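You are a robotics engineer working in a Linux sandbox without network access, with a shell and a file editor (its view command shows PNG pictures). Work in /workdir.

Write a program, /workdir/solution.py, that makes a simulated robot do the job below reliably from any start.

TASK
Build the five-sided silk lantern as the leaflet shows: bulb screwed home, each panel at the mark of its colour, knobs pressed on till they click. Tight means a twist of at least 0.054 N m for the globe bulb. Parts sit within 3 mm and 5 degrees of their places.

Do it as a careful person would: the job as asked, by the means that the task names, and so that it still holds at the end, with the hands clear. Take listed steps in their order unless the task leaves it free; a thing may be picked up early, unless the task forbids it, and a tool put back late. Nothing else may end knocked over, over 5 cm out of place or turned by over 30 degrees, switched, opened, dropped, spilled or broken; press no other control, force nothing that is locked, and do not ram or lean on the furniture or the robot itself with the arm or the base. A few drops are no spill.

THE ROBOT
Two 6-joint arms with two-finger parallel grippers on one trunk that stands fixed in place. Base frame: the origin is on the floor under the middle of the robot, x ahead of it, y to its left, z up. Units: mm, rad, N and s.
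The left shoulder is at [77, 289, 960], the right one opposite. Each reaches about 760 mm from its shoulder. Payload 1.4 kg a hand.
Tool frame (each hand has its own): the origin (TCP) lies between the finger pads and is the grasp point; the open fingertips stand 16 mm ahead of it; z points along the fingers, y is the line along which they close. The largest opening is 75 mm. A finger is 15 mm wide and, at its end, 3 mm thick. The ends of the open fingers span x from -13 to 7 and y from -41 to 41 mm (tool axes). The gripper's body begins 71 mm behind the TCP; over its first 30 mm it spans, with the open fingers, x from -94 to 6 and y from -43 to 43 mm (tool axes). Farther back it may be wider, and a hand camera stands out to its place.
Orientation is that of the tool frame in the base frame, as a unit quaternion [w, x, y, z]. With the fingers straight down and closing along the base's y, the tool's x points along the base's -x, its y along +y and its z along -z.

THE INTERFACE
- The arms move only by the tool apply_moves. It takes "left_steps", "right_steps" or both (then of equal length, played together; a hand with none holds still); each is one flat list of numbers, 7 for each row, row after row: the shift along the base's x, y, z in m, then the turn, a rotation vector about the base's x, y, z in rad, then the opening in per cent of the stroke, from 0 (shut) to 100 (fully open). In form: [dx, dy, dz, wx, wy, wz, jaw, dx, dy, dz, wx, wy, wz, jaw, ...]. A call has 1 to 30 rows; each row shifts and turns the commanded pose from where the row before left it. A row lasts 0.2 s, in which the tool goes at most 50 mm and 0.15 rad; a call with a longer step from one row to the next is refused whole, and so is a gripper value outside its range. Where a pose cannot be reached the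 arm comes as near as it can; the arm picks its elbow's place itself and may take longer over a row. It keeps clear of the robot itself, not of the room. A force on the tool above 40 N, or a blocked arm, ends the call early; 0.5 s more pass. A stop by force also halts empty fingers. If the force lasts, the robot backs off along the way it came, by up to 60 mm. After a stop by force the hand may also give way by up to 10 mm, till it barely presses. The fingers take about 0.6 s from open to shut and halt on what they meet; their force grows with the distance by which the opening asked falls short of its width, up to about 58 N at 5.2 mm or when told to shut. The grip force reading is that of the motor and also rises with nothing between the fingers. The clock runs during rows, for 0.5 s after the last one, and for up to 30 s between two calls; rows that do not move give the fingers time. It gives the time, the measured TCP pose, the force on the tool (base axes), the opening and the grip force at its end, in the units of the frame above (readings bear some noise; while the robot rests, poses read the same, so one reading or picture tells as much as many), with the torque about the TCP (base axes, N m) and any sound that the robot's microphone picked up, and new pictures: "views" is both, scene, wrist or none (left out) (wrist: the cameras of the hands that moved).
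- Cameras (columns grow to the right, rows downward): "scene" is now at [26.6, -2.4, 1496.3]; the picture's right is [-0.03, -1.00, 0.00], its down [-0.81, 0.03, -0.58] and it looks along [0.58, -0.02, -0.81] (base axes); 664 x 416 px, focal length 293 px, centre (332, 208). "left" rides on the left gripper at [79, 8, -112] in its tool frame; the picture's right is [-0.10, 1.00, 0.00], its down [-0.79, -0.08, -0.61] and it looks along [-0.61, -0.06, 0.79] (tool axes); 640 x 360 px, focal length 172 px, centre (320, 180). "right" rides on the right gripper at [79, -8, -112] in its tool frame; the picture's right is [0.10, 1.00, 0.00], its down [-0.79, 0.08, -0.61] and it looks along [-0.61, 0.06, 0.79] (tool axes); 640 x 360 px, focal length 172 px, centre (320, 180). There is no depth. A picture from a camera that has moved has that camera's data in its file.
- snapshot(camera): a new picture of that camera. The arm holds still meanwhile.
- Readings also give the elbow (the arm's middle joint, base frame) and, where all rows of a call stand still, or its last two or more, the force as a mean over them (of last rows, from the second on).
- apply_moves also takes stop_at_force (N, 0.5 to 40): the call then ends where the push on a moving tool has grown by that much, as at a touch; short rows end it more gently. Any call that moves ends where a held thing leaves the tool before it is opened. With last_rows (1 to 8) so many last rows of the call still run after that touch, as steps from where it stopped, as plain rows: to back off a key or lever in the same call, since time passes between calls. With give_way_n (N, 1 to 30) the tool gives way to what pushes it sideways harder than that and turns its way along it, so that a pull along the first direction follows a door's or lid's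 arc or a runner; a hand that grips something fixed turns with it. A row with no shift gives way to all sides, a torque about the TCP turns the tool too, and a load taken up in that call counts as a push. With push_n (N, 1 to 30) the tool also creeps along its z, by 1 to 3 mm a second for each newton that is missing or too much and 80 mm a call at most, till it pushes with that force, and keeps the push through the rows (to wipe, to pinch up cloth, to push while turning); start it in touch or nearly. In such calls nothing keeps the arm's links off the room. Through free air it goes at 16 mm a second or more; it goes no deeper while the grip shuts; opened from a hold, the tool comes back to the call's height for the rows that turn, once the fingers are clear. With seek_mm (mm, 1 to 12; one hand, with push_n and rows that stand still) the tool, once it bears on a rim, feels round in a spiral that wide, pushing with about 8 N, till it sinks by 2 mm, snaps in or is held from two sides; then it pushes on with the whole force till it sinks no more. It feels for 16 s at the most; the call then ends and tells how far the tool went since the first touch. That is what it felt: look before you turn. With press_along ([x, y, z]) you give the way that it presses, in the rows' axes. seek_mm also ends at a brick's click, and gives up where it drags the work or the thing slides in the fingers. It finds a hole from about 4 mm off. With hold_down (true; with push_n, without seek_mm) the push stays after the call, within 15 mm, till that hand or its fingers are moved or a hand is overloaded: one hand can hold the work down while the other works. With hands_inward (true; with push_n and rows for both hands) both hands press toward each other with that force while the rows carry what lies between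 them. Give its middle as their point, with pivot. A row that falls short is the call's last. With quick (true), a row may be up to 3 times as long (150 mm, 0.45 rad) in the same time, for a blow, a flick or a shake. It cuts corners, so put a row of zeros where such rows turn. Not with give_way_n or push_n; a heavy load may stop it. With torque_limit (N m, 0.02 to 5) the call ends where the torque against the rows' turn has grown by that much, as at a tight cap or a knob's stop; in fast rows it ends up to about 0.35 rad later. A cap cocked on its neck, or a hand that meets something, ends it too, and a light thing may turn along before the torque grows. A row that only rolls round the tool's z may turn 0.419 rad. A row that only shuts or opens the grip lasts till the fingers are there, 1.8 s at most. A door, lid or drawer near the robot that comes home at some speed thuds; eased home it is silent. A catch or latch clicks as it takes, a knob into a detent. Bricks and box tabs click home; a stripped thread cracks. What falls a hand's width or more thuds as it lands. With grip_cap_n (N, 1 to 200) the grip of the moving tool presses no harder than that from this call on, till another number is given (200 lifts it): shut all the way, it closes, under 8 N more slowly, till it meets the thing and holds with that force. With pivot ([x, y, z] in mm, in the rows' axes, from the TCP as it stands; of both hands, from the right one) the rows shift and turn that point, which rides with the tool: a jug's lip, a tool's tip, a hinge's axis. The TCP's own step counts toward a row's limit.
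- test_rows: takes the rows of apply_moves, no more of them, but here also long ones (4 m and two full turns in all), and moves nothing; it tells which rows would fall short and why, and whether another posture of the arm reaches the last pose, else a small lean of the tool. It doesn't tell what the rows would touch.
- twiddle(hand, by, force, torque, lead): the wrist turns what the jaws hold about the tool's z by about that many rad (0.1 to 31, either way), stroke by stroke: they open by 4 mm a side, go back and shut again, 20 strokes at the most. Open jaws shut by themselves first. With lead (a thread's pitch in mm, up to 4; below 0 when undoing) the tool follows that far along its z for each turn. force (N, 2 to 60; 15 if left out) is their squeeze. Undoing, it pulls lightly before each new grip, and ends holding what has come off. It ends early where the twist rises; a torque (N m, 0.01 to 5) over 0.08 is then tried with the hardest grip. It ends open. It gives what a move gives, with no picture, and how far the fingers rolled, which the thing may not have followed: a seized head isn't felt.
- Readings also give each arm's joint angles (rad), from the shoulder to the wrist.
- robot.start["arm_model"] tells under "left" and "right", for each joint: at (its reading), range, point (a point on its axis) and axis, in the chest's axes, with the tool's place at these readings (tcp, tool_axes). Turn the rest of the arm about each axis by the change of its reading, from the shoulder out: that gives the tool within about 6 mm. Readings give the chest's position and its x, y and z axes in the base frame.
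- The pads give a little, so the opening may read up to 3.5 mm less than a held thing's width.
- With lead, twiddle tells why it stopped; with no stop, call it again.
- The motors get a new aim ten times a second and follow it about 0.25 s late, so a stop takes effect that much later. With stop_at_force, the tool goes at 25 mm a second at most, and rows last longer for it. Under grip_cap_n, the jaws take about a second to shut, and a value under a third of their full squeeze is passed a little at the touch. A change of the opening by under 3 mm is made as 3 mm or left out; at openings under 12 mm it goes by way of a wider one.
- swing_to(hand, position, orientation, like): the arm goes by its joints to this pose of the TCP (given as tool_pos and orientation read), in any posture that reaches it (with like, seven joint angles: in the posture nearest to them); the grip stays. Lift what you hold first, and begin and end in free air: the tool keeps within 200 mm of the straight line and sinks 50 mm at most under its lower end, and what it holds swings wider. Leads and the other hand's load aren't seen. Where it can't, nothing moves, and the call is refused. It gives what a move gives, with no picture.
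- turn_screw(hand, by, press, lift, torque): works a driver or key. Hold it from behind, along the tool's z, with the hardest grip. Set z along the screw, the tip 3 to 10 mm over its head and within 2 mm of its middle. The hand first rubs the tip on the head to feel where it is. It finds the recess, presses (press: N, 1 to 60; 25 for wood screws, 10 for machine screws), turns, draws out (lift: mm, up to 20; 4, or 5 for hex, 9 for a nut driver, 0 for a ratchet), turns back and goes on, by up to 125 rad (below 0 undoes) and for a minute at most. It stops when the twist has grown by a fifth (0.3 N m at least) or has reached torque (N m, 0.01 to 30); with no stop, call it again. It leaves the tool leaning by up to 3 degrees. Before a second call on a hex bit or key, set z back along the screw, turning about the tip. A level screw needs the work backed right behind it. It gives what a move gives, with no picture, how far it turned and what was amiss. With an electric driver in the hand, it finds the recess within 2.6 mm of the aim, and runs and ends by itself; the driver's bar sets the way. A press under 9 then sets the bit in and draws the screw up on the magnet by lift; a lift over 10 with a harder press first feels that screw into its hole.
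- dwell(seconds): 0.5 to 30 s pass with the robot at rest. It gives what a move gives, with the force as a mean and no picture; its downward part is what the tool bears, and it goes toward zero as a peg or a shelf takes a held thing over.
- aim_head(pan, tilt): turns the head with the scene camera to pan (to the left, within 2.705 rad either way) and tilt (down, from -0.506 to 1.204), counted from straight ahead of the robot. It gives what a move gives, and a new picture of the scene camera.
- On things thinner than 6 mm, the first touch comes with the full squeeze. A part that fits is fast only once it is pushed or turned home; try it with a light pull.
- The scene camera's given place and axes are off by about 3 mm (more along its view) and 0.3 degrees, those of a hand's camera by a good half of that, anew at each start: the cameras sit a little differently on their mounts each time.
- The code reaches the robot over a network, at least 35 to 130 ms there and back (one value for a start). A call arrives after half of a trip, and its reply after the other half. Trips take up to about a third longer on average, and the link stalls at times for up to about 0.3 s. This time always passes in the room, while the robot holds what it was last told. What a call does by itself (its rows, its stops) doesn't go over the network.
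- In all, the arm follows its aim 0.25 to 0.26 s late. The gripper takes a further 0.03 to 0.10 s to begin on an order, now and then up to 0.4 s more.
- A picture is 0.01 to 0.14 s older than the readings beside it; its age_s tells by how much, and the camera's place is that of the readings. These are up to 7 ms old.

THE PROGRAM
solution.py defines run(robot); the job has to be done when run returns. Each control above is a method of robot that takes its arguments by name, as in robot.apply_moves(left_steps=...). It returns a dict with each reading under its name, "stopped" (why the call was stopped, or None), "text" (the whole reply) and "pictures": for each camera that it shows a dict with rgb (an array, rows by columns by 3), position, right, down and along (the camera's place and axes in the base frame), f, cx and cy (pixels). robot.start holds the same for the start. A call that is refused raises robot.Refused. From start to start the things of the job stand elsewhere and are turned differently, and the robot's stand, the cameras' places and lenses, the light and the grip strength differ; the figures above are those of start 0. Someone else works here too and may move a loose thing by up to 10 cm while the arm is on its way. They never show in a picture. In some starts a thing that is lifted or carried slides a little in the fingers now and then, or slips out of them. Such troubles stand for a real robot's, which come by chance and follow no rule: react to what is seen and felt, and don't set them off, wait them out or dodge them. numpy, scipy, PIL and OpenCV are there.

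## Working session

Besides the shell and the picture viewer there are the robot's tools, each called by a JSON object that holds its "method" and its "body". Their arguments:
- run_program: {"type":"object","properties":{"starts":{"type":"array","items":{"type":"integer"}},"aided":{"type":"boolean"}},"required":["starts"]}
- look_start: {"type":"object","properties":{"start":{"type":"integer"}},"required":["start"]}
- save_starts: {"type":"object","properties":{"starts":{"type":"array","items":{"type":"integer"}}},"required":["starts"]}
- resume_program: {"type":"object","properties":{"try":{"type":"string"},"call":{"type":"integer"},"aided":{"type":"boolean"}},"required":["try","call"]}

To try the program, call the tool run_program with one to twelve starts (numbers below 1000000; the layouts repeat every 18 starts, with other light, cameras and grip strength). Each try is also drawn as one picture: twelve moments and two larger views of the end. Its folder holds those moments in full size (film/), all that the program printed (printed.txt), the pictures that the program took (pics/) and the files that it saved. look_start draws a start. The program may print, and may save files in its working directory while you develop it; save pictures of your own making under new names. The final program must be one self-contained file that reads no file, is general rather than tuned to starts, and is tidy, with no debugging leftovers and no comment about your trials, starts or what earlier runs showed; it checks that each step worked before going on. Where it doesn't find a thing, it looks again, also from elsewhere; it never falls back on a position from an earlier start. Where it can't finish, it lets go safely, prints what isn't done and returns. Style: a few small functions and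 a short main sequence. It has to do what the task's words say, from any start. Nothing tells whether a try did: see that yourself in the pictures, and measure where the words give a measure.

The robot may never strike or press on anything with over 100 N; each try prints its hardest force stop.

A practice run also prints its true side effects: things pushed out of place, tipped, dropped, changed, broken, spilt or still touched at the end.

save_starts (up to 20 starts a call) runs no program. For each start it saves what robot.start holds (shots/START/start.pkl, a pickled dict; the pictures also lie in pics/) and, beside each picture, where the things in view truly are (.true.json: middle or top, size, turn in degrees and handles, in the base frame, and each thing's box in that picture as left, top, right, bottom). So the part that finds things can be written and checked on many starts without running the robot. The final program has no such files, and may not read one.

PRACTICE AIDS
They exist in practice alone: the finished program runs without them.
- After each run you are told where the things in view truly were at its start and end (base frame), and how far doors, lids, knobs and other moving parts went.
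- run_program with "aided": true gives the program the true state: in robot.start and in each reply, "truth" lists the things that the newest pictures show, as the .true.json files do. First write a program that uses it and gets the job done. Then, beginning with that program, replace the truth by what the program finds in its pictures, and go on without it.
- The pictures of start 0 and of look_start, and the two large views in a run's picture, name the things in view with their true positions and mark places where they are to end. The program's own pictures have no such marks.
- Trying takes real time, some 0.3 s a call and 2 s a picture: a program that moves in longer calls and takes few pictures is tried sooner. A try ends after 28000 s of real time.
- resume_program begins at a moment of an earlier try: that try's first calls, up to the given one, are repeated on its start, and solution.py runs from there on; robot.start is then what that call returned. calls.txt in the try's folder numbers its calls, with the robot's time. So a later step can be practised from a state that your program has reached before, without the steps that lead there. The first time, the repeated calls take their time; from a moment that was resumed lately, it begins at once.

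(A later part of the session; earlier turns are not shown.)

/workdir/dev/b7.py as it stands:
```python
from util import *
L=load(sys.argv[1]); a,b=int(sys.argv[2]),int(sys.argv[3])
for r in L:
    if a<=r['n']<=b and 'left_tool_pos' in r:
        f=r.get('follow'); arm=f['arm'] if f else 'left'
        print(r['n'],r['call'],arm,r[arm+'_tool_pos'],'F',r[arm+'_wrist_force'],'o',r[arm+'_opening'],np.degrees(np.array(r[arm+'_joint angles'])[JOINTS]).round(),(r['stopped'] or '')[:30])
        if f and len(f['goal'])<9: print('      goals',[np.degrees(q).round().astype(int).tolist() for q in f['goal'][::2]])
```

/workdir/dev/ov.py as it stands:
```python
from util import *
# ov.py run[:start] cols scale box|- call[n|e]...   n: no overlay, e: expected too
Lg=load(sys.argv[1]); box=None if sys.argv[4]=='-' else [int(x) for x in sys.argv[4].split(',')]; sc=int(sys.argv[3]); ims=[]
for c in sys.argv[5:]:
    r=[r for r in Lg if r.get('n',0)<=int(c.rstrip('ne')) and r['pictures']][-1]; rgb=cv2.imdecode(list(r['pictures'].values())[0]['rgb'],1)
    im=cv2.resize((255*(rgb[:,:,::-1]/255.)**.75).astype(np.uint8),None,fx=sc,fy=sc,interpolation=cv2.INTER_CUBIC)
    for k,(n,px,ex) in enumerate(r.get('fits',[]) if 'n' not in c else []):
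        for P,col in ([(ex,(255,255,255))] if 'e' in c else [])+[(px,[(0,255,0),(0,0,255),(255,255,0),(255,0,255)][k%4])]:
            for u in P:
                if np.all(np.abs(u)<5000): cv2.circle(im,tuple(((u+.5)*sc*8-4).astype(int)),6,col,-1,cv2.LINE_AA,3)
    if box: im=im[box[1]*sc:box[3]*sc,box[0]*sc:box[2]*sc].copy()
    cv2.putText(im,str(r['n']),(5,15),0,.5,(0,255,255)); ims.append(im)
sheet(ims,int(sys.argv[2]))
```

```bash
cd /workdir; cat src/p4*.py src/p5*.py
```

```text
# ---------------------------------------------------------------- the arms

STIFFNESS = np.array([80, 80, 70, 12, 12, 10]) * 1e3
SLACK = np.array([[-7, -23, -19, -10, -9, -10], [7, 23, 12, 10, 9, 10]]) * 1e-3
BACKLASH = 2.2e-3
OFFSET_DOUBT = np.r_[np.radians([1.5, 2.0, 2.0, 3.0, 2.5, 2.5]), 5.0, 5.0, 4.0]
GRAIN = np.repeat([0.1, rad(0.01)], 3)
STROKE = 75.0
MISHAPS = ("out of reach", "leant on something")


class Setback(Exception):
    """A step did not work out; if that is because a thing was not found at its place, this names it."""

    def __init__(self, text, astray=None):
        super().__init__(text)
        self.astray = astray


class Arm:
    """An arm, steered by joint angles; what its camera sees corrects the offsets of its joint readings."""

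    def __init__(self, robot, name):
        self.robot, self.name, self.side = robot, name, 1 if name == "left" else -1
        self.offsets, self.drift, self.owed = np.zeros(9), OFFSET_DOUBT ** 2, np.zeros(6)
        self.other = self.q = self.held = self.hold = self.planned_hold = self.hold_doubt = self.way_out = None
        self.read(robot.start)
        self.aim, self.push, self.jaw, self.adrift, self.clicked = self.q, 0.0, STROKE, True, False
        self.mount = inv(self.pose) @ Picture(robot.start["pictures"][name]).pose

    def call(self, control, **arguments):
        """Use a control and read both arms afresh, as even the one that rests creeps."""
        try:
            reply = getattr(self.robot, control)(**arguments)
        except self.robot.Refused as refusal:
            raise Setback("a call was refused: %s" % refusal)
        self.read(reply)
        self.other.read(reply)
        self.clicked |= any(sound in str(reply.get("heard")) for sound in ("snap", "click"))

    def read(self, reply):
        value = {key[len(self.name) + 1:]: v for key, v in reply.items() if key.startswith(self.name)}
        q = np.array(value["joint angles"])[JOINTS]
        q += np.linalg.pinv(jacobian(self.side, q)[:3]) @ (value["tool_pos"] - forward(self.side, q)[:3, 3])
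        if self.q is not None:
            q[0] = np.clip(self.q[0], q[0] - BACKLASH, q[0] + BACKLASH)
            moved = np.minimum(np.abs(q - self.q), 0.5)
            self.drift += np.r_[0.01 * moved + 0.0007 * (moved.max() > 0.002), np.full(3, 2.0 * moved.max())] ** 2
        self.q, self.opening, self.reply, self.picture = q, value["opening"], reply, None
        self.force, self.twist = np.array(value.get("mean force", value["wrist_force"])), value["wrist_torque"][2]
        self.correct(0.0)

    def correct(self, change):
        self.offsets = self.offsets + change
        if self.held:
            self.held.pose = self.pose @ self.hold

    @property
    def pose(self):
        return shift(*self.offsets[6:]) @ forward(self.side, self.q + self.offsets[:6])

    @property
    def grips(self):
        """Whether the opening is that of the part that should be in the fingers."""
        return abs(self.opening - self.held.kind.width) < min(3.0, self.held.kind.width / 2)

    def posture(self, pose):
        return inverse(self.side, shift(*-self.offsets[6:]) @ pose) - self.offsets[:6]

    def play(self, aims, jaw=None, rest=1, **options):
        """Send postures as rows, split where they are too far apart, and then some rows of rest."""
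        self.jaw = min(self.jaw if jaw is None else jaw, STROKE)
        aims = [self.aim, *np.clip(aims, LIMITS[0], LIMITS[1])]
        aims += aims[-1:] * rest
        twists = self.rounded(np.vstack([self.steps(a, b) for a, b in zip(aims, aims[1:])]))
        rows = np.c_[twists * [1e-3, 1e-3, 1e-3, 1, 1, 1], np.full(len(twists), self.jaw / STROKE * 100)]
        self.aim = aims[-1]
        for first in range(0, len(rows), 30):
            steps = {self.name + "_steps": np.ravel(rows[first:first + 30]).tolist()}
            self.call("apply_moves", **steps, **options)
            mishaps = [self.reply["stopped"], *(words for words in MISHAPS if words in self.reply["text"])]
            if any(mishaps):
                for arm in (self, self.other):
                    arm.aim, arm.push, arm.adrift = arm.q, 0.0, True
                raise Setback("the %s arm was stopped: %s" % (self.name, next(filter(None, mishaps))))

    def steps(self, a, b):
        for count in itertools.count(1):
            poses = forward(self.side, np.linspace(a, b, count + 1))
            twists = np.array([twist_to(*pair) for pair in zip(poses, poses[1:])])
            if np.all(np.linalg.norm(twists.reshape(-1, 2, 3), axis=2) < [48, 0.14]):
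                return twists

    def rounded(self, twists):
        """The robot rounds each row; carry what that loses on to the next one, or the commanded pose would wander."""
        exact = np.cumsum([self.owed, *twists], 0)
        sent = (exact / GRAIN).round() * GRAIN
        self.owed = exact[-1] - sent[-1]
        return np.diff(sent, axis=0)

    def anchor(self):
        """If the commanded pose is not known, as after a stop, command the arm afresh to where it is."""
        if self.adrift:
            self.aim, self.push, pose = self.q, 0.0, forward(self.side, self.q)
            x, y, z, w = Rotation.from_matrix(pose[:3, :3]).as_quat()
            with contextlib.suppress(Setback):
                self.call("swing_to", hand=self.name, position=pose[:3, 3].tolist(), orientation=[w, x, y, z],
                          like=np.insert(self.q, 2, 0.0).tolist())
                self.adrift = False

    def follow(self, postures, push=0.0, **options):
        """Pass through the postures, leading each joint by its friction, and bearing down with a push (N)."""
        give = -jacobian(self.side, self.q)[2] / STIFFNESS
        aims, lead, last = [], np.clip(self.aim - self.q - self.push * give, *(1.3 * SLACK)), self.q
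        for q, force in zip(postures, np.linspace(self.push, push, 4)[1:].tolist() + [push] * len(postures)):
            step = q - last
            least = SLACK * np.interp(np.abs(step), (0.003, 0.015), (0.55, 0.9))
            lead = np.where(step > 3e-4, np.maximum(lead, least[1]), np.where(step < -3e-4, np.minimum(lead, least[0]), lead))
            aims.append(q + lead + force * give)
            last = q
        aims[-1], self.push = last + lead + push * give, push
        self.play(aims, **options)

    def glide(self, goal, step=15.0, **options):
        """Move the tool along a straight line."""
        start = self.pose
        twist = twist_to(start, goal)
        count = int(max(np.linalg.norm(twist[:3]), 250 * np.linalg.norm(twist[3:])) / step) + 1
        self.follow([self.posture(nudged(start, twist * (k + 1) / count)) for k in range(count)], **options)

    def aside(self, twists, point):
        """Postures that shift a point sideways and turn it about the vertical, with the light joints alone."""
        joints = [0, 3, 4, 5]
        weights = np.array([1, 1, 0.1, 15, 15, 60])
        postures = np.tile(self.q, (len(twists), 1))
        postures[:, joints] += np.linalg.lstsq((self.sway(point)[:, joints].T * weights).T, (twists * weights).T, None)[0].T
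        return postures

    def settle(self, goal, within=0.7, tip=np.zeros(3), tries=4, by_dip=False):
        """Repeat small sideways corrections until a point that rides with the tool is over its goal, or would dip onto it."""
        for _ in range(tries):
            miss, arc = twist_to(self.pose @ shift(*tip), goal @ shift(*tip)), self.sway(place(self.pose, tip))[:, 1]
            miss -= miss[2] * (arc / arc[2] if by_dip else np.eye(6)[2])
            if np.linalg.norm(miss[:2]) < within and abs(miss[5]) < 0.015 * within:
                return
            self.follow(self.aside(miss[None], place(self.pose, tip)))

    def dip(self, depth):
        """Lower or raise the tool by the shoulder alone; friction keeps the other joints just where they are."""
        goal, aim, self.push = self.pose[2, 3] - depth, self.q + 0.3 * (self.aim - self.q), 0.0
        aim[1] = self.q[1] + (0.02 if depth > 0 else -0.014)
        for _ in range(3):
            aim[1] += (goal - self.pose[2, 3]) / jacobian(self.side, self.q)[2, 1]
            self.play(np.linspace(self.aim, aim, 4)[1:])
            if (self.pose[2, 3] - goal) * np.sign(depth) < 1.5 or self.force[2] * np.sign(depth) > 3.5:
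                return

    def stir(self, goal, tip, radius, yaw, push):
        """Bear down lightly and move the tip round its goal in widening loops, so that it finds its hole."""
        phase = np.linspace(0, 1, 28)
        size = np.abs(np.sin(math.pi * phase ** 1.5)) ** 0.7
        loops = np.c_[radius * np.sin(22 * phase), radius * np.sin(17 * phase + 1), np.zeros((28, 3)), yaw * np.sin(13 * phase)]
        miss = twist_to(self.pose @ shift(*tip), goal @ shift(*tip)) * [1, 1, 0, 0, 0, 1]
        self.follow(self.aside(miss + size[:, None] * loops, place(self.pose, tip)), push)

    def bear(self, push):
        self.follow([self.q] * 4, push, rest=2)

    def grip(self, opening, **options):
        self.play([self.aim], jaw=opening, rest=4, **options)

    def withdraw(self):
        """Leave a tight place by the way that was noted on going in."""
        way_out, self.way_out = self.way_out, None
        if way_out is not None:
            self.glide(way_out, 12)

    def look(self):
        self.picture = self.picture or Picture(self.robot.snapshot(camera=self.name)["pictures"][self.name])
        self.picture.pose = self.pose @ self.mount
        return self.picture

    def calibrate(self):
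        """Learn just how the camera sits on the hand, from where it sees the open fingers."""
        picture = self.look()
        fit = locate(picture, (), finger_edges(), self.pose, spread((1.5, 1.5, 1.5, 0.12, 0.12, 0.12), picture.pose, self.pose), 0.7)
        if fit.share > 0.35:
            self.mount = inv(fit.pose) @ picture.pose

    def sway(self, point):
        """How a change of the offsets moves a frame at this point that rides with the tool."""
        rates = np.c_[jacobian(self.side, self.q + self.offsets[:6]), np.eye(6, 3)]
        return np.r_[rates[:3] + np.cross(rates[3:].T, point - self.pose[:3, 3]).T, rates[3:]]


# ---------------------------------------------------------------- the room, and ways through it

# Balls that cover an arm: the link that carries each, its centre there and its radius.
ARM_BALLS = np.array([[2, 10, 0, 20, 55], [2, 120, 0, 60, 40], [2, 185, 0, 60, 40], [3, 0, 0, 0, 42], [4, 48, 0, 0, 38], [4, -20, 0, 0, 34],
                      [6, -44, 0, -135, 38], [6, 35, 0, -122, 26], [6, 84, 0, -120, 28],
                      *[[6, x, y, -92, 24] for x in (-74, -44, -14) for y in (-28, 28)]])
# Sections of a finger: height in the tool frame, thickness, and where its back edge is.
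FINGER = ((14.5, 3, -6), (8, 4.5, -9), (0, 6, -14), (-10, 8.5, -21), (-20, 12, -32), (-32, 17, -45), (-48, 23, -62))
# The robot keeps these wider balls off its trunk.
GUARD_BALLS = np.array([[3, 0, 0, 0, 50], [4, -15, 0, 0, 34], [6, 83, 0, -118, 30],
                        *[[6, x, sign * y, z, r] for sign in (-1, 1)
                          for x, y, z, r in ((-11, 39, -49, 34), (-70, 31, -65, 42), (0, 22, 14, 18))]])
TRUNK = Shape().body(box_corners((-300, 160), (-430, 430), (600, 860)))
for y in (-300, 300):
    TRUNK.body(np.r_[polygon(12, 58, 800), polygon(12, 58, 1015)] + [60, y, 0])


# How far a thing may be from where it is thought to be: mm and degrees, along and about its own level axes.
FIRM, LOOSE, SEATED = (0.7, 0.7, 0.05, 0.02, 0.02, 0.4), (4, 4, 0.1, 0.05, 0.05, 2), (0.7, 0.7, 1.0, 1.2, 1.2, 0.5)
DRAGGED, ASKEW, ANY_SLIP = (4, 4, 2, 2.5, 2.5, 12), (2, 2, 4, 4, 4, 2), (5, 0.4, 5, 0.2, 4, 0.3)


class Thing:
    """Something in the room. It may stand on another thing; a part also has a kind, and is seated once built in."""

    def __init__(self, name, shape, pose, play=LOOSE, kind=None, on=None):
        self.name, self.shape, self.pose, self.play, self.kind, self.on = name, shape, pose, play, kind, on
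        self.rack, self.seated, self.tumbled = on, False, kind is BULBS
        self.unfound = self.origin = self.whereabouts

    @property
    def whereabouts(self):
        return self.pose, self.play, self.on

    @whereabouts.setter
    def whereabouts(self, values):
        self.pose, self.play, self.on = values

    @property
    def root(self):
        return self.on.root if self.on else self

    def doubt(self, play=None):
        return spread(play or self.play, upright(self.pose[:3, 3], heading(self.pose[:3, 1]) - math.pi / 2))


def arm_balls(opening, load=()):
    """Balls that cover an arm with its fingers, and the points of a load in the tool frame."""
    fingers = [[6, x, sign * (opening + thick) / 2, z, thick / 2]
               for z, thick, back in FINGER for x in np.linspace(back, 6 - thick / 2, 3) for sign in (-1, 1)]
    return np.array([*ARM_BALLS, *fingers, *[[6, *point, 2] for point in load]])


def carried(arm, postures, balls, offsets):
    """Centres and radii of an arm's balls in these postures."""
    frames = np.stack(links(arm.side, postures + offsets[:6]), -3)[..., balls[:, 0].astype(int), :3, :]
    return np.einsum("...ij,...j", frames, np.c_[balls[:, 1:4], np.ones(len(balls))]) + offsets[6:], balls[:, 4]


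def bulk(arm):
    """The room that an arm takes up, and needs for going down."""
    centres, radii = carried(arm, arm.q, arm_balls(arm.opening), arm.offsets)
    points = np.vstack([centres + (radii[:, None] + 28) * way for way in unit(box_corners(*[(-1, 0, 1)] * 3))])
    return Thing("arm", Shape().body(np.r_[points, points - 140 * UP]), np.eye(4))


class Room:
    """The two arms, of which one works while the other is parked or looks on, the loose things and the furniture."""

    def __init__(self, robot):
        self.robot, self.things, self.furniture, self.blanks = robot, [], [], []
        self.left, self.right = self.arms = Arm(robot, "left"), Arm(robot, "right")
        self.left.other, self.right.other = self.right, self.left
        self.parked, self.watched, self.doubt = set(), None, np.zeros((24, 24))
        self.setbacks, self.random, self.placed = 0, np.random.default_rng(0), None

    def add(self, *details, **more):
        self.things.append(Thing(*details, **more))
        return self.things[-1]

    def family(self, thing):
        return [thing] + [rider for other in self.things if other.on is thing for rider in self.family(other)]

    def whole(self, thing, members=None):
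        return Group(*[(member.shape, inv(thing.pose) @ member.pose) for member in members or self.family(thing)])

    def move(self, thing, pose):
        change = pose @ inv(thing.pose)
        for member in self.family(thing):
            member.pose = change @ member.pose

    def solids(self, *but, grow=0.7):
        """What may block a camera's view: the things and the hands."""
        hands = [gripper_shape(arm.opening + 1).solids(arm.pose, grow + 0.3) for arm in self.arms]
        return sum([thing.shape.solids(thing.pose, grow) for thing in self.things if thing not in but] + hands, [])

    def see(self, arm, thing, play=None):
        """Find a thing near its place in the hand's picture; a Kalman filter shares the surprise between it and the arms."""
        if play or thing is not self.watched:
            self.watched, self.doubt = thing, block_diag(self.doubt[:18, :18], thing.doubt(play))
        self.doubt += block_diag(np.diag(np.r_[self.left.drift, self.right.drift]), 0.04 * thing.doubt())
        self.left.drift[:] = self.right.drift[:] = 0
        shows = np.hstack([-each.sway(thing.pose[:3, 3]) * (each is arm) for each in self.arms] + [np.eye(6)])
        firm = [member for member in self.family(thing) if member is thing or member.play[3] < 2.5]
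        total, before = shows @ self.doubt @ shows.T, arm.pose
        fit = locate(arm.look(), self.solids(*firm), self.whole(thing, firm), thing.pose, total)
        if fit.good:
            gain = self.doubt @ shows.T @ np.linalg.inv(total)
            for each, change in zip(self.arms, np.split(gain[:18] @ twist_to(thing.pose, fit.pose), 2)):
                each.correct(change)
            self.doubt -= gain @ (total - fit.covariance) @ gain.T
            self.move(thing, arm.pose @ inv(before) @ fit.pose)
        return fit

    def see_held(self, arm, looker, slip):
        """Follow the held part's pose in the fingers; a jump is believed only where it suits the picture much better."""
        part = arm.held
        scene, doubt = (looker.look(), self.solids(part)), spread(slip, arm.pose, part.pose)
        if part.kind is BULBS:
            twists = np.linspace(0, 1.5, 50)[:, None] * self.random.multivariate_normal(np.zeros(6), doubt, 50)
            fits = [Fit(*scene, BARE_BULB, part.pose, doubt, nudged(part.pose, twist), (3, 2, 1.5, 1.5)) for twist in twists]
        else:
            fits = [Fit(*scene, part.shape, part.pose, doubt / 12, reaches=(2.5, 2, 1.5)),
                    locate(*scene, part.shape, part.pose, doubt, tries=3)]
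        fit = max(fits, key=lambda fit: fit.share - 0.04 * min(np.linalg.norm(twist_to(fit.pose, part.pose)), 3))
        found = fit.share > 0.35 and fit.count > 10
        if found:
            part.pose, arm.hold = fit.pose, inv(arm.pose) @ fit.pose
            arm.hold_doubt = np.linalg.inv(fit.information + np.linalg.inv(spread(ANY_SLIP, arm.pose, part.pose)))
        return found

    def clearance(self, arm, postures, opening, load=(), but=(), also=()):
        """For each posture, the gap between the arm and all else; the fingertips may come down to the table."""
        centres, radii = carried(arm, postures, arm_balls(opening, load), arm.offsets)
        gaps = centres[..., 2] - TABLE + np.where(radii < 4, 12, 0)
        for thing in (*self.things, *self.furniture, *also):
            if thing not in but and thing is not arm.held:
                gaps = np.minimum(gaps, thing.shape.distance(thing.pose, centres))
        guards, widths = carried(arm, postures, GUARD_BALLS, np.zeros(9))
        return np.minimum((gaps - radii).min(-1), (TRUNK.distance(np.eye(4), guards) - widths).min(-1))

    def cost(self, arm, tools, opening, care=4.0, **obstacles):
        """How awkward tool poses are: leaning, near a joint's limit or near things; infinite where impossible.

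        A little chance after a setback keeps the next try from being just the same."""
        postures, lean = arm.posture(tools), 1 + tools[..., 2, 2]
        cost = lean + (1.7 * lean) ** 6 + (0.06 / np.maximum(leeway(postures) - 0.05, 1e-6)) ** 2
        fair = cost < 6
        if fair.any():
            cost[fair] += (care / np.maximum(self.clearance(arm, postures[fair], opening, **obstacles), 1e-6)) ** 2
        return np.where(fair & (cost < 12), cost + 0.15 * self.setbacks * self.random.random(cost.shape), np.inf)

    def waypoints(self, arm, ends):
        """Batches of postures to pass through: first some above and behind both ends, then ever wider scattered ones."""
        clear = [inverse(arm.side, raised(pose, rise) @ shift(z=-back)) for pose in forward(arm.side, ends)
                 for rise in (0, 60, 130, 200) for back in (0, 80)]
        clear += [end - [0, rise, 0, 0, 0, 0] for end in ends for rise in (0.15, 0.3, 0.5)]
        yield np.array([[swing, *q[1:]] for q in clear for swing in ends[:, 0]])
        for scatter in (0.12, 0.25, 0.4, 0.6):
            yield ends[0] + self.random.uniform(-0.1, 1.1, (100, 1)) * (ends[1] - ends[0]) + self.random.normal(0, scatter, (100, 6))

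    def route(self, arm, goal, margin):
        """Postures that lead to the goal posture past everything, from a roadmap that is checked as needed."""
        load = place(arm.hold, arm.held.shape.filling()) if arm.held else ()
        opening = max(arm.opening, 0 if arm.held else arm.jaw)
        also = [bulk(arm.other)]
        nodes = ends = np.array([arm.q, goal])
        at_ends, blocked = self.clearance(arm, ends, opening, load, also=also) - 1.5, set()

        def free(postures):
            allowed = (at_ends + 2.5 * margin * np.abs(postures[:, None] - ends).max(-1)).min(1)
            return self.clearance(arm, postures, opening, load, also=also) > np.minimum(allowed, margin)

        for fresh in self.waypoints(arm, ends) if leeway(goal) > 0 and at_ends[1] > -1.5 else ():
            nodes = np.r_[nodes, fresh[(leeway(fresh) > 0.05) & free(fresh)]]
            lengths = np.linalg.norm((nodes[:, None] - nodes) * [1, 1, 1, 0.5, 0.5, 0.25], axis=2) + 0.15
            for _ in range(80):
                tolls = 0.1 * np.bincount([node for edge in blocked for node in edge], minlength=len(nodes))
                for a, b in blocked:
                    lengths[a, b] = lengths[b, a] = np.inf
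                before, path = dijkstra(lengths + tolls, indices=1, return_predecessors=True)[1], [0]
                while path[-1] != 1 and before[path[-1]] >= 0:
                    path.append(before[path[-1]])
                if path[-1] != 1:
                    break
                bad = [(a, b) for a, b in zip(path, path[1:])
                       if not free(np.linspace(nodes[a], nodes[b], int(lengths[a, b] / 0.025))).all()]
                if not bad:
                    return nodes[path[1:]]
                blocked.update(bad)
        return None

    def go(self, arm, pose, jaw=None):
        """Take the tool to a pose in free air, with the other arm out of the way."""
        self.park(arm.other)
        self.travel(arm, pose, jaw)

    def park(self, arm):
        if arm.name not in self.parked:
            self.travel(arm, hand_pose((225, 470 * arm.side, 990), 0))
            self.parked.add(arm.name)

    def travel(self, arm, pose, jaw=None):
        arm.jaw, arm.way_out, goal = arm.jaw if jaw is None else jaw, None, arm.posture(pose)
        arm.anchor()
        for margin in (16.0, 8.0):
            path = self.route(arm, goal, margin)
            if path is not None:
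                self.parked.discard(arm.name)
                return arm.follow([q for q in path for _ in range(2)][:-1])
        raise Setback("no way for the %s arm" % arm.name)
```

```bash
cd /workdir/dev; python ov.py 58:93 3 1 - 67 73 85 110 150 209 2>&1 | tail -3; python b7.py 58:93 72 80 | cut -c1-200; python b7.py 58:93 149 152 | cut -c1-200
```

```text
72 apply_moves left [275.7, 297.3, 789.7] F [-0.3, 0.3, 1.2] o 54.3 [  2.  -8. 164.   5.  77. -86.] 
      goals [[2, -8, 164, 5, 77, -86]]
74 apply_moves left [281.5, 292.0, 757.5] F [-7.1, -0.2, 20.0] o 54.1 [  4.   6. 163.  -7.  78. -84.] 
      goals [[2, -6, 164, 3, 77, -85], [3, -2, 164, -1, 77, -85], [4, 2, 164, -6, 78, -84], [4, 7, 163, -10, 78, -84]]
75 apply_moves left [281.5, 292.9, 757.5] F [-7.1, -1.0, 19.1] o 54.3 [  4.   6. 163.  -7.  78. -84.] 
      goals [[4, 6, 163, -9, 78, -84]]
76 apply_moves left [281.7, 292.2, 757.5] F [-8.3, -0.8, 20.0] o 54.3 [  4.   6. 163.  -7.  78. -84.] 
      goals [[4, 6, 163, -9, 78, -84]]
77 apply_moves left [281.7, 292.4, 757.5] F [-7.5, -0.6, 20.4] o 54.3 [  4.   6. 163.  -7.  78. -84.] 
      goals [[4, 6, 163, -9, 78, -84]]
78 apply_moves left [281.7, 292.4, 757.5] F [-8.0, -0.7, 19.0] o 54.3 [  4.   6. 163.  -7.  78. -84.] 
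      goals [[4, 6, 163, -9, 78, -84]]
79 apply_moves left [283.4, 292.8, 757.3] F [0.3, 0.3, 0.1] o 50.2 [  4.   6. 164.  -8.  78. -84.] stopped in row 1 (left hand): 
80 swing_to left [282.1, 292.6, 757.0] F [0.3, 0.1, -0.4] o 50.2 [  4.   6. 164.  -8.  78. -84.] 
149 apply_moves left [297.5, 270.5, 791.8] F [-1.4, -0.1, 0.3] o 54.3 [-12.   0. 164.  -9.  77.  66.] 
      goals [[-12, -4, 164, -6, 77, 65]]
151 apply_moves left [308.7, 268.6, 765.1] F [-2.4, 1.5, 5.5] o 54.3 [-10.  13. 162. -18.  77.  67.] stopped in row 8 (left hand): 
      goals [[-11, 3, 164, -11, 77, 66], [-11, 7, 163, -15, 77, 67], [-10, 11, 162, -19, 78, 67], [-10, 16, 161, -23, 78, 67]]
152 swing_to left [308.9, 269.3, 765.1] F [-0.2, 0.1, 1.4] o 54.3 [-11.  13. 162. -18.  77.  67.] 
```

```bash
cd /workdir; cat src/p3*.py src/p6*.py src/p7*.py
```

```text
# ---------------------------------------------------------------- the parts (origins on their undersides)

TABLE, DECK, SOCKET_TOP, HOLE_RADIUS = 740.0, 34.2, 60.0, 72.2
POST_HEIGHT, PIN_LENGTH, TENON_LENGTH = 111.7, 18.2, 14.0
PANEL_HEIGHT, RING_HEIGHT, GLOBE_HEIGHT, KNOB_HEIGHT = 110.0, 10.0, 44.5, 10.2
BULB_CAUGHT, BULB_HOME = 51.5, 46.0
KEY = np.array([[-5.4, -6.3, 0], [1.0, -6.3, 0], [8.35, 0, 0], [1.0, 6.3, 0], [-5.4, 6.3, 0]])


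def corner(k):
    return turn(2, k * FIFTH) @ shift(HOLE_RADIUS, 0, DECK)


def side(k):
    """Frame in the middle between posts k and k + 1, with x along the side."""
    return turn(2, (k + 0.5) * FIFTH) @ shift(HOLE_RADIUS * math.cos(FIFTH / 2), 0, DECK) @ turn(2, math.pi / 2)


def base_shape():
    shape = Shape().face(polygon(5, 95.06, DECK), "wood")
    for k in range(5):
        shape.face([*polygon(5, 95.06, 16.3)[[k - 1, k]], DECK * UP + polygon(5, 95.06)[k]], "pine", sides=[0])
        shape.face(place(side(k), rectangle((-16, 16), (-16.6, -7.2))), "wood", cut_out=True, sides=(1, 2, 3))
        shape.face(place(corner(k), KEY), "wood", cut_out=True)
    shape.body(np.r_[polygon(5, 95.06), polygon(5, 95.06, DECK)]).body(np.r_[polygon(5, 106), polygon(5, 106, 16)])
    return shape.turned((DECK, 18.5), (SOCKET_TOP + 1, 16))


def post_shape():
    shape, tip = Shape().cone((0, 11.3), (POST_HEIGHT, 11.3), "walnut", 4).rim(0, 11.3, "walnut", 56), POST_HEIGHT + PIN_LENGTH - 2.9
    shape.cone((POST_HEIGHT, 2.9), (tip, 2.9), "brass", 2).rim(POST_HEIGHT, 2.9, "brass", 16).ball(tip, 2.9, "brass")
    for groove, lip in itertools.product((-126, 126), (-1, 1)):
        strip = [[11.3, 0, 0], [11.3, lip, 0], [11.3, lip, POST_HEIGHT], [11.3, 0, POST_HEIGHT]]
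        shape.face(place(turn(2, rad(groove + 12.8 * lip)), strip[::lip]), "walnut", 8, sides=[3])
    return shape.turned((-TENON_LENGTH, 6), (0, 6))


def post_top_shape():
    """The top of a post, in which its grooves make two notches; it may glare, so its colour tells nothing."""
    rim, notch = polygon(20, 11.3, POST_HEIGHT), rectangle((11, 5), (-2.5, 2.5), POST_HEIGHT)
    outline = np.r_[rim[:7], place(turn(2, rad(126)), notch), rim[8:13], place(turn(2, rad(-126)), notch), rim[14:]]
    return Shape().face(outline, "any", 1.2).turned((POST_HEIGHT + 0.5, 3.4), (POST_HEIGHT + PIN_LENGTH, 3.4))


def ring_shape():
    shape = Shape()
    for hole in polygon(5, HOLE_RADIUS, RING_HEIGHT):
        shape.face(polygon(8, 3.9) + hole, "wood", cut_out=True)
    shape.plain = True
    for k in range(5):
        shape.prism(np.r_[polygon(5, 93.0)[[k - 1, k]], polygon(5, 50.2)[[k, k - 1]]], RING_HEIGHT, "pine")
    return shape


def bulb_shape(material):
    shape = Shape(plain=True).ball(GLOBE_HEIGHT, 20.5, material).cone((12.9, 9.8), (35, 17.8), material, 2.5)
    return shape.rim(12.9, 9.8, material).turned((1.3, 6.65), (12.9, 6.65))


def panel_rack_shape():
    shape = Shape().prism(rectangle((-46, 46), (-95.7, 95.7)), 23, "pine")
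    for y, end in itertools.product(range(-72, 73, 36), spins(2)):
        shape.face(place(end, rectangle((36, 46), (y - 3, y + 3), 23)), "pine", cut_out=True, sides=(0, 2))
        shape.face(place(end, [[46, y - 3, 6], [46, y + 3, 6], [46, y + 3, 23], [46, y - 3, 23]]), "pine", cut_out=True, sides=(0, 1, 3))
    return shape


def gripper_shape(opening):
    """The fingers and the body of a hand, in the tool frame."""
    shape = Shape().body(box_corners((-96, 10), (-50, 50), (-200, -68)))
    for sign in (-1, 1):
        sections = [box_corners((back, 7), sign * (opening / 2 + np.array(faces)), [z])
                    for z, back, faces in ((17, -9, (1, 3)), (-10, -26, (2, 9)), (-70, -94, (6, 26)))]
        shape.body(np.vstack(sections[:2])).body(np.vstack(sections[1:]))
    return shape


def finger_edges():
    """The outline of the open fingers as the hand's camera sees them."""
    edge = np.array([[-37.5, 37.5, -30.6], [-8.55, 37.5, 11.4], [6, 41.35, 12.4], [6, 43.95, -6.6], [6, 55.9, -36.6]])
    return Shape().face(edge[::-1], "black", 2, sides=(0, 1, 3)).face(edge * [1, -1, 1], "black", 2, sides=(0, 2, 3))


def furniture_shape():
    """What stands round the work place, from the front left corner of the table's green top."""
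    shape = Shape().body(box_corners((135, 700), (17, 600), (0, 122))).body(box_corners((290, 700), (60, 600), (0, 270)))
    return shape.body(box_corners((360, 700), (-495, -1500), (0, 270))).body(box_corners((0, 360), (-960, -1500), (0, 110)))


BASE, POST, POST_TOP, RING, BULB = base_shape(), post_shape(), post_top_shape(), ring_shape(), bulb_shape("glass")
BARE_BULB = bulb_shape("any").cone((1.3, 6.65), (12, 6.65), "any", 2).rim(1.3, 6.65, "any")
HOLDER = Shape(plain=True).prism(polygon(20, 25.5), 15, "gold", 9)
KNOB = Shape(plain=True).ball(KNOB_HEIGHT, 9.7, "polish").cone((0, 7.8), (4, 8.3), "polish", 1.5).rim(0, 7.8, "polish")
PANELS = {colour: Shape(plain=True).prism(rectangle((-37, 37), (-2, 2)), PANEL_HEIGHT, colour, 4)
          for colour in (*COLOURS, "silk")}
LEAFLET = Shape().face([[0, 0, 0], [0, -425, 0], [155, -425, 260], [155, 0, 260]], "white", 6)
LEAFLET_STAND = Shape().body([[x, y, z] for y in (5, -430) for x, z in ((-5, 0), (145, 265), (300, 0), (300, 265))])
TABLE_TOP = Shape().face(rectangle((0, 330), (-700, 0)), "wood", 6, cut_out=True, sides=(2, 3))
TABLE_TOP.face(rectangle((327, 400), (-640, -502)), "white", 2, sides=(2, 3))
POST_RACK = Shape().prism(rectangle((-27.5, 27.5), (-115, 115)), 30, "pine")
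PANEL_RACK = panel_rack_shape()
LANTERN = Shape().body(np.r_[polygon(5, 112), polygon(5, 100, DECK + POST_HEIGHT + RING_HEIGHT + 2 * KNOB_HEIGHT)])
POST_BORES = [shift(0, 45 * k, 18) @ turn(2, math.pi) for k in range(2, -3, -1)]
LEANING_POSTS = np.array([shift(z=tilt / 3) @ along(axis) for tilt, count in ((0, 1), (13, 6), (26, 12))
                          for axis in polygon(count, math.tan(rad(tilt)), 1)])
PANEL_SLOTS = [shift(0, 36 * k, 6) for k in range(2, -3, -1)]
LYING_BULB = shift(z=5.5) @ turn(1, rad(70.5))
LYING_KNOB = shift(z=9.7) @ turn(1, rad(81)) @ shift(z=-KNOB_HEIGHT)

# How a sort of part is handled: tool poses in its frame; turns that leave it the same; the opening before the grip,
# the width in it and the squeeze; how far it is lifted; the height over its seat at which it starts to go in; the tip
# that goes in first; and how far off in the fingers the hand's own camera and the other hand's may find it, where they
# can tell (mm and degrees in the tool's axes).
Kind = namedtuple("Kind", "grasps turns opening width squeeze lift entry tip slip side_slip", defaults=(None, None))
BASES = Kind(hand_poses((0, 0, 55), range(0, 360, 12), range(0, 31, 10)), spins(1), 56, 31.5, 200, 0, 0, 0)
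BULBS = Kind(np.array([hand_pose(GLOBE_HEIGHT * UP, 0, rad(lean)) @ turn(2, rad(roll)) @ shift(z=-6)
                       for roll in range(-30, 31, 15) for lean in range(-100, 101, 10) if abs(roll * lean) <= 1500]),
             spins(24), 54, 38.8, 25, 50, 8.5, 0.0, (2, 1, 1.5, 4, 2.5, 4), (2, 1, 2, 1, 12, 1))
POSTS = Kind(hand_poses((0, 0, 100), range(0, 360, 6), range(0, 41, 10)),
             spins(1), 36, 21.6, 200, 50, TENON_LENGTH, -TENON_LENGTH, (2.5, 0.6, 0.2, 0.3, 4, 1), (4, 0.5, 4, 0.3, 4, 1))
SILKS = Kind(np.concatenate([hand_poses((x, 0, z), [0], range(-10, 51, 10)) for x in (0, -10, 10) for z in (92, 82)]),
             spins(2), 20, 3.0, 200, 100, POST_HEIGHT, 0.0, None, (5, 0.4, 5, 0.2, 4, 0.3))
RINGS = Kind(np.array([side(0) @ shift(z=-DECK + 2 + 6 * abs(pose[2, 0])) @ pose @ shift(z=-16)
                       for pose in hand_poses((0, 0, 0), (0, 180), range(-20, 31, 10))]),
             spins(5), 54, 33.6, 200, 40, PIN_LENGTH, 0.0, (2.5, 1.5, 2.5, 2, 6, 1.5))
KNOBS = Kind(hand_poses((0, 0, KNOB_HEIGHT), [0], range(-130, 131, 10)) @ shift(z=-10.7),
             spins(24), 34, 17.5, 200, 40, PIN_LENGTH - RING_HEIGHT, 0.0, (1.5, 0.6, 0.2, 0.2, 0.2, 0.1))


# ---------------------------------------------------------------- finding the parts

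AWAY = upright((5000, 0, TABLE))
CLEAR = {"base": 0.25, "ring": 0.35, "panel rack": 0.05, "post rack": 0.12, "post": 0.2, "bulb": 0.25, "holder": 0.12,
         "knob": 0.27}
WARY = 1.5
Find = namedtuple("Find", "clarity pose")


def stock(room):
    """Enter all the things of the job, as yet far away."""
    room.base = room.add("base", BASE, AWAY, FIRM, BASES)
    room.ring = room.add("ring", RING, AWAY, kind=RINGS)
    rack = room.add("panel rack", PANEL_RACK, AWAY)
    room.panels = [room.add("panel", PANELS["silk"], AWAY @ slot, (0.5, 1, 0.3, 3, 0.2, 1), SILKS, rack) for slot in PANEL_SLOTS]
    rack = room.add("post rack", POST_RACK, AWAY)
    room.posts = [room.add("post", POST, AWAY @ bore, (1, 1, 0.3, 2, 2, 1), POSTS, rack) for bore in POST_BORES]
    room.bulb = room.add("bulb", BULB, AWAY @ LYING_BULB, (5, 5, 0.2, 0.1, 0.5, 8), BULBS)
    room.holder = room.add("holder", HOLDER, AWAY)
    room.knobs = [room.add("knob", KNOB, AWAY, (4, 4, 0.1, 0.05, 0.05, 6), KNOBS) for _ in range(5)]


def missing(room):
    return [thing for thing in room.things if thing.on is None and thing.pose[0, 3] > 2000]


def head_picture(room, pan=0.0, tilt=1.0):
    for arm in room.arms:
        room.park(arm)
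    return Picture(room.robot.aim_head(pan=pan, tilt=tilt)["pictures"]["scene"])


def best_fit(picture, shape, poses, others=(), blanks=(), play=(5, 5, 0.1, 0.05, 0.05, 4)):
    """The best pose near any of these, and how clearly the shape shows there.

    Places where it would be mostly hidden count for less, and so do those that have drawn a blank."""
    found = [Find(0.0, AWAY)]
    for pose in poses:
        fit = locate(picture, others, shape, pose, spread(play), 0.7, 2)
        outline = shape.outline(fit.pose, picture.eye, others)
        clarity = fit.share * scores(picture, outline, fit.pose[:3, 3], np.zeros((1, 6)), (1.5, 2.5))[0]
        clarity *= min(2 * len(outline[0]) / len(shape.outline(fit.pose, picture.eye)[0]), 1)
        found.append(Find(clarity * 0.7 ** sum(near(fit.pose, blank, 12, 360) for blank in blanks), fit.pose))
    return max(found, key=lambda find: find.clarity)


def find_table(room, picture):
    """Find the leaflet, and from it the table's corner and the furniture."""
    cells = [upright((x, y, TABLE), rad(yaw)) for x in range(350, 900, 100) for y in range(50, 750, 100)
             for yaw in range(-18, 19, 6)]
    leaflet = best_fit(picture, LEAFLET, scan(picture, LEAFLET, cells, 10)[:4]).pose
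    room.table = locate(picture, TRUNK.solids(np.eye(4), 5), TABLE_TOP, leaflet @ shift(-342, 25), spread((12, 15, 0.1, 0.05, 0.05, 2))).pose
    room.furniture += [Thing("leaflet", LEAFLET_STAND, leaflet), Thing("furniture", furniture_shape(), room.table)]


def table_gaps(room, points, but=(), overhang=0.0):
    """How far points on the table are from its edges and from other things."""
    x, y, _ = np.moveaxis(place(inv(room.table), points), -1, 0)
    gaps = [thing.shape.distance(thing.pose, points + 8 * UP) for thing in room.things + room.furniture if thing not in but]
    return np.min([*gaps, x + 22 + overhang, 18 - y], 0)


def spot(room, thing, picture):
    """Search the free and open part of the work place for a thing."""
    def allowed(cell, shifts):
        points = place(cell, middle) + shifts
        return (table_gaps(room, points * [1, 1, 0] + TABLE * UP, family) > 12) & ~hidden(points, picture.eye, known)

    rest, middle = shift(*-thing.pose[:2, 3]) @ thing.pose, np.mean(thing.shape.corners, 0)
    yaws = range(0, 360, 12) if rest[2, 2] < 0.9 else [0] if thing.shape in (KNOB, HOLDER) else range(-35, 36, 7)
    family = room.family(thing)
    known = room.solids(*family, *[other for other in room.things if other.root in missing(room)], grow=5)
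    shape, others = room.whole(thing), room.solids(*family) + TRUNK.solids(np.eye(4))
    cells = [upright(place(room.table, (x, y, -TABLE)), rad(yaw)) @ rest
             for x in range(30, 400, 100) for y in range(-30, -1000, -100) for yaw in yaws]
    poses = scan(picture, shape, cells, 4 if np.ptp(thing.shape.corners) < 100 else 8, allowed)
    middles = np.array([place(pose, middle) for pose in poses])
    varied = [pose for k, pose in enumerate(poses) if (np.linalg.norm(middles[:k] - middles[k], axis=1) < 30).sum() < 3]
    return best_fit(picture, shape, varied[:6], others, room.blanks)


def believe(room, thing, find, caution=1.0):
    """Take a find for the thing's place if it is clear enough."""
    clear = find.clarity > caution * CLEAR[thing.name]
    if clear and not near(find.pose, thing.pose, 10, 4):
        room.move(thing, find.pose)
    return clear


def colour_votes(room, arm, thing, patch):
    """How much the open part of a patch of points on a thing looks like each of the five colours."""
    picture, points = arm.look(), place(thing.pose, patch)
    pixels = picture.pixels(points[~hidden(points, picture.eye, room.solids(thing, grow=1.5))])
    return np.array([picture.likeness(LAYER[colour], pixels).sum() for colour in COLOURS]) / max(len(pixels), 10)


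def matched(votes):
    """A different colour for each of five patches."""
    merits = {order: np.sqrt(votes)[range(5), order].sum() for order in itertools.permutations(range(5))}
    second, best = sorted(merits, key=merits.get)[-2:]
    if merits[best] < merits[second] + 0.25:
        raise Setback("the colours are not clear")
    return [COLOURS[k] for k in best]


def survey(room):
    """Find the furniture and the loose things; the base and the racks have to be known before the hands go near."""
    picture = head_picture(room)
    if not room.things:
        find_table(room, picture)
        stock(room)
    for thing in missing(room):
        if not believe(room, thing, spot(room, thing, picture)) and thing.name in ("base", "panel rack", "post rack"):
            search(room, thing)


# ---------------------------------------------------------------- choosing an arm and a grasp

STAND_OFF, CLOSE, HOVER, DETOUR = 55.0, 38.0, 28.0, 2.5
Move = namedtuple("Move", "cost arm grasp start end")


def in_lantern(pose):
    return pose[2, 3] > TABLE + DECK - 3


def in_hand(room, part):
    return any(arm.held is part for arm in room.arms)


def lift_from(pose, kind):
    """How far a part has to rise to come clear of where it stands."""
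    return kind.entry + 8 if in_lantern(pose) else kind.lift


def holding_costs(room, arm, part, poses, grasps):
    """How awkward it is to take or leave a part, for each of its poses and each grasp; the trunk should not hide it."""
    kind, tools, lift = part.kind, poses[:, None] @ grasps, lift_from(poses[0], part.kind)
    eyes = place(tools @ shift(z=-CLOSE), arm.mount[:3, 3])
    costs = 3.0 * hidden(eyes.reshape(-1, 3), poses[0, :3, 3], TRUNK.solids(np.eye(4))).reshape(tools.shape[:2])
    yielding = [panel for panel in room.panels if kind is SILKS and not panel.seated]
    for poses, opening, most in ((raised(tools, lift), kind.width, np.inf), (tools, kind.opening, np.inf),
                                 (tools, kind.width, np.inf), (tools @ shift(z=-STAND_OFF), kind.opening, np.inf),
                                 (raised(tools, lift + 20), kind.width, 3.0)):
        fair = np.isfinite(costs)
        costs[fair] += np.minimum(room.cost(arm, poses[fair], opening, but=[part, *yielding]), most) / 4
    return costs


def best_move(room, part, start, ends):
    """The least awkward way to take a part from its pose to one of the ends in one grasp, or in the one it is held in."""
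    moves, kind, holders = [], part.kind, [arm for arm in room.arms if arm.held is part and start is part.pose]
    ends = (np.reshape(ends, (-1, 1, 4, 4)) @ kind.turns).reshape(-1, 4, 4)
    for arm in holders or [arm for arm in room.arms if arm.held in (None, part)]:
        grasps = inv(arm.hold)[None] if holders else kind.grasps
        picks = np.zeros((1, 1)) if holders else holding_costs(room, arm, part, start @ kind.turns, grasps)
        puts = holding_costs(room, arm, part, ends, grasps)
        costs = picks.min(0) + puts.min(0)
        k = costs.argmin()
        moves.append(Move(costs[k], arm, grasps[k], start @ kind.turns[picks[:, k].argmin()], ends[puts[:, k].argmin()]))
    return min(moves, key=lambda move: move.cost)


def vacant(room, host, seats):
    return [at for at in seats if not any(thing.seated and near(thing.pose, host.pose @ at, 6, 360) for thing in room.things)]


def bore(room, post):
    return post.rack.pose @ POST_BORES[room.posts.index(post)]


def can_swivel(part):
    return part.kind is POSTS and part.on is part.rack and not part.tumbled


def stops(room, part, toppled=False):
    """Poses in which a part can be left to be taken anew: a panel between other posts, a post in its bore in the rack,
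    anything else on open table between the arms."""
    if part.kind is SILKS:
        return [room.base.pose @ at for at in vacant(room, room.base, [side(k) for k in range(5)])]
    if part.kind is POSTS:
        return part.pose @ turn(2, np.radians([-90, -60, 60, 90])) if can_swivel(part) else bore(room, part) @ spins(12)
    points, chosen = box_corners(range(230, 580, 20), range(-160, 500, 20), [TABLE]), []
    gaps = table_gaps(room, points, [part]) - np.ptp(part.shape.corners) / 2
    costs = np.hypot(points[:, 0], np.abs(points[:, 1]) + 300) - 4 * np.minimum(gaps, 45)
    for k in costs.argsort():
        if gaps[k] > 10 and all(np.linalg.norm(points[k] - other) > 90 for other in chosen):
            chosen.append(points[k])
    rest = AWAY @ LYING_KNOB if toppled else part.unfound[0]
    rest = shift(*-place(rest, np.mean(part.shape.corners, 0))[:2]) @ rest
    return [upright((*point[:2], 0), rad(yaw)) @ rest
            for point in chosen[:4] for yaw in range(0, 360, 60 if rest[2, 2] < 0.9 else 360)]


def next_move(room, part, seats):
    """The move to a seat if one grasp will do, else the move to a stop on the way.

    A knob that has toppled, or may have on its pin, is stood on the table first, and a grasp that has failed time and
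    again is given up."""
    toppled = part.kind is KNOBS and part.pose[2, 2] < 0.5
    to_table = toppled or part.kind is KNOBS and part.on is not None and room.setbacks > 1
    seats = stops(room, part) if to_table else seats
    direct = best_move(room, part, part.pose, seats)
    ways = [(direct.cost + 10 * (in_hand(room, part) and room.setbacks % 2 == 0), direct)]
    for stop in stops(room, part, toppled) if ways[0][0] > DETOUR + 1 else []:
        first = best_move(room, part, part.pose, stop)
        ways.append((DETOUR + first.cost + best_move(room, part, stop, seats).cost, first))
    cost, move = min(ways, key=lambda way: way[0])
    if cost == np.inf:
        raise Setback("no grasp takes the %s to its place" % part.name, None if move.arm.held else part)
    return move, move is direct and not to_table


def imagine(room, gone, added):
    """The room without some things and with some others, to plan in."""
    then = copy.copy(room)
    then.things = [thing for thing in room.things if thing not in gone] + added
    return then


def crowded(room, pose):
    """The knobs that the finished lantern, in this pose, would keep the hands from."""
    then = imagine(room, room.things, [Thing("lantern", LANTERN, pose)])
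    return [knob for knob in room.knobs if near(knob.pose, pose, 260, 360) and all(
        holding_costs(then, arm, knob, knob.pose @ KNOBS.turns, KNOBS.grasps).min() > 0.7 for arm in room.arms)]


def mark(room, panel):
    return side(room.marks.index(panel.name.split()[0]))


def panel_costs(room, pose):
    """How awkward it would be to set each panel, with the base in this pose and the posts in it."""
    then = imagine(room, room.posts, [Thing("post", POST, pose @ corner(k)) for k in range(5)])
    return [best_move(then, panel, panel.pose, pose @ mark(room, panel)).cost for panel in room.panels]


def slides(room, facing):
    """Costs and ends of the free slides that leave the base at this angle to the right shoulder, best first.

    The right arm should reach all the base's sides, and the left all its corners."""
    here, shares = room.base.pose[:3, 3], np.linspace(0.2, 1, 9)
    edge = np.vstack([np.linspace(*polygon(5, 106)[[k - 1, k]], 9) for k in range(5)])
    points = box_corners(range(280, 560, 8), range(-220, 120, 8), [TABLE])
    points = np.r_[[here], points[table_gaps(room, points, [room.base]) > 65]]
    right, left = (np.linalg.norm(points[:, :2] - shoulder(side)[:2], axis=1) for side in (-1, 1))
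    costs = np.maximum(right - 345, 0) + 0.7 * np.maximum(left - 510, 0) + 0.1 * np.linalg.norm(points - here, axis=1)
    for point, cost in zip(points[costs.argsort()], np.sort(costs)):
        swing = wrapped(heading(shoulder(-1) - point) + facing - heading(room.base.pose[:3, 0]))
        if abs(swing) < rad(105):
            poses = np.array([nudged(room.base.pose, share * np.r_[point - here, 0, 0, swing]) for share in shares])
            gaps = table_gaps(room, place(poses, edge), [room.base], overhang=20).min(1)
            if np.all(gaps > 12 * shares):
                yield cost / 50 + abs(swing), poses[-1]


def work_place(room):
    """Where the base is best slid to. An arm cannot lean towards a side that lies square to it, so none may."""
    def awkwardness(option):
        cost, pose = option
        panels = [panel_costs(room, pose @ turn(2, rad(off))) for off in (-3, 0, 3)]
        return cost + np.minimum(panels, 12).sum() / 2 + len(crowded(room, pose))

    options = [(6.0, room.base.pose)]
    for k, angle in itertools.product(range(5), (-25.5, -20, 20, 25.5)):
        options += itertools.islice(slides(room, k * FIFTH + rad(angle)), 1)
    return min(options, key=awkwardness)[1]
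```

View /workdir/tmp/a.png

```text
The path /workdir/tmp/a.png does not exist. Please provide a valid path.
```

```bash
cd /workdir/dev; python ov.py 58:93 3 1 - 67 73 85 110 150 209 2>&1 | tail -3; ls ../tmp/a.png
```

```text
../tmp/a.png
```

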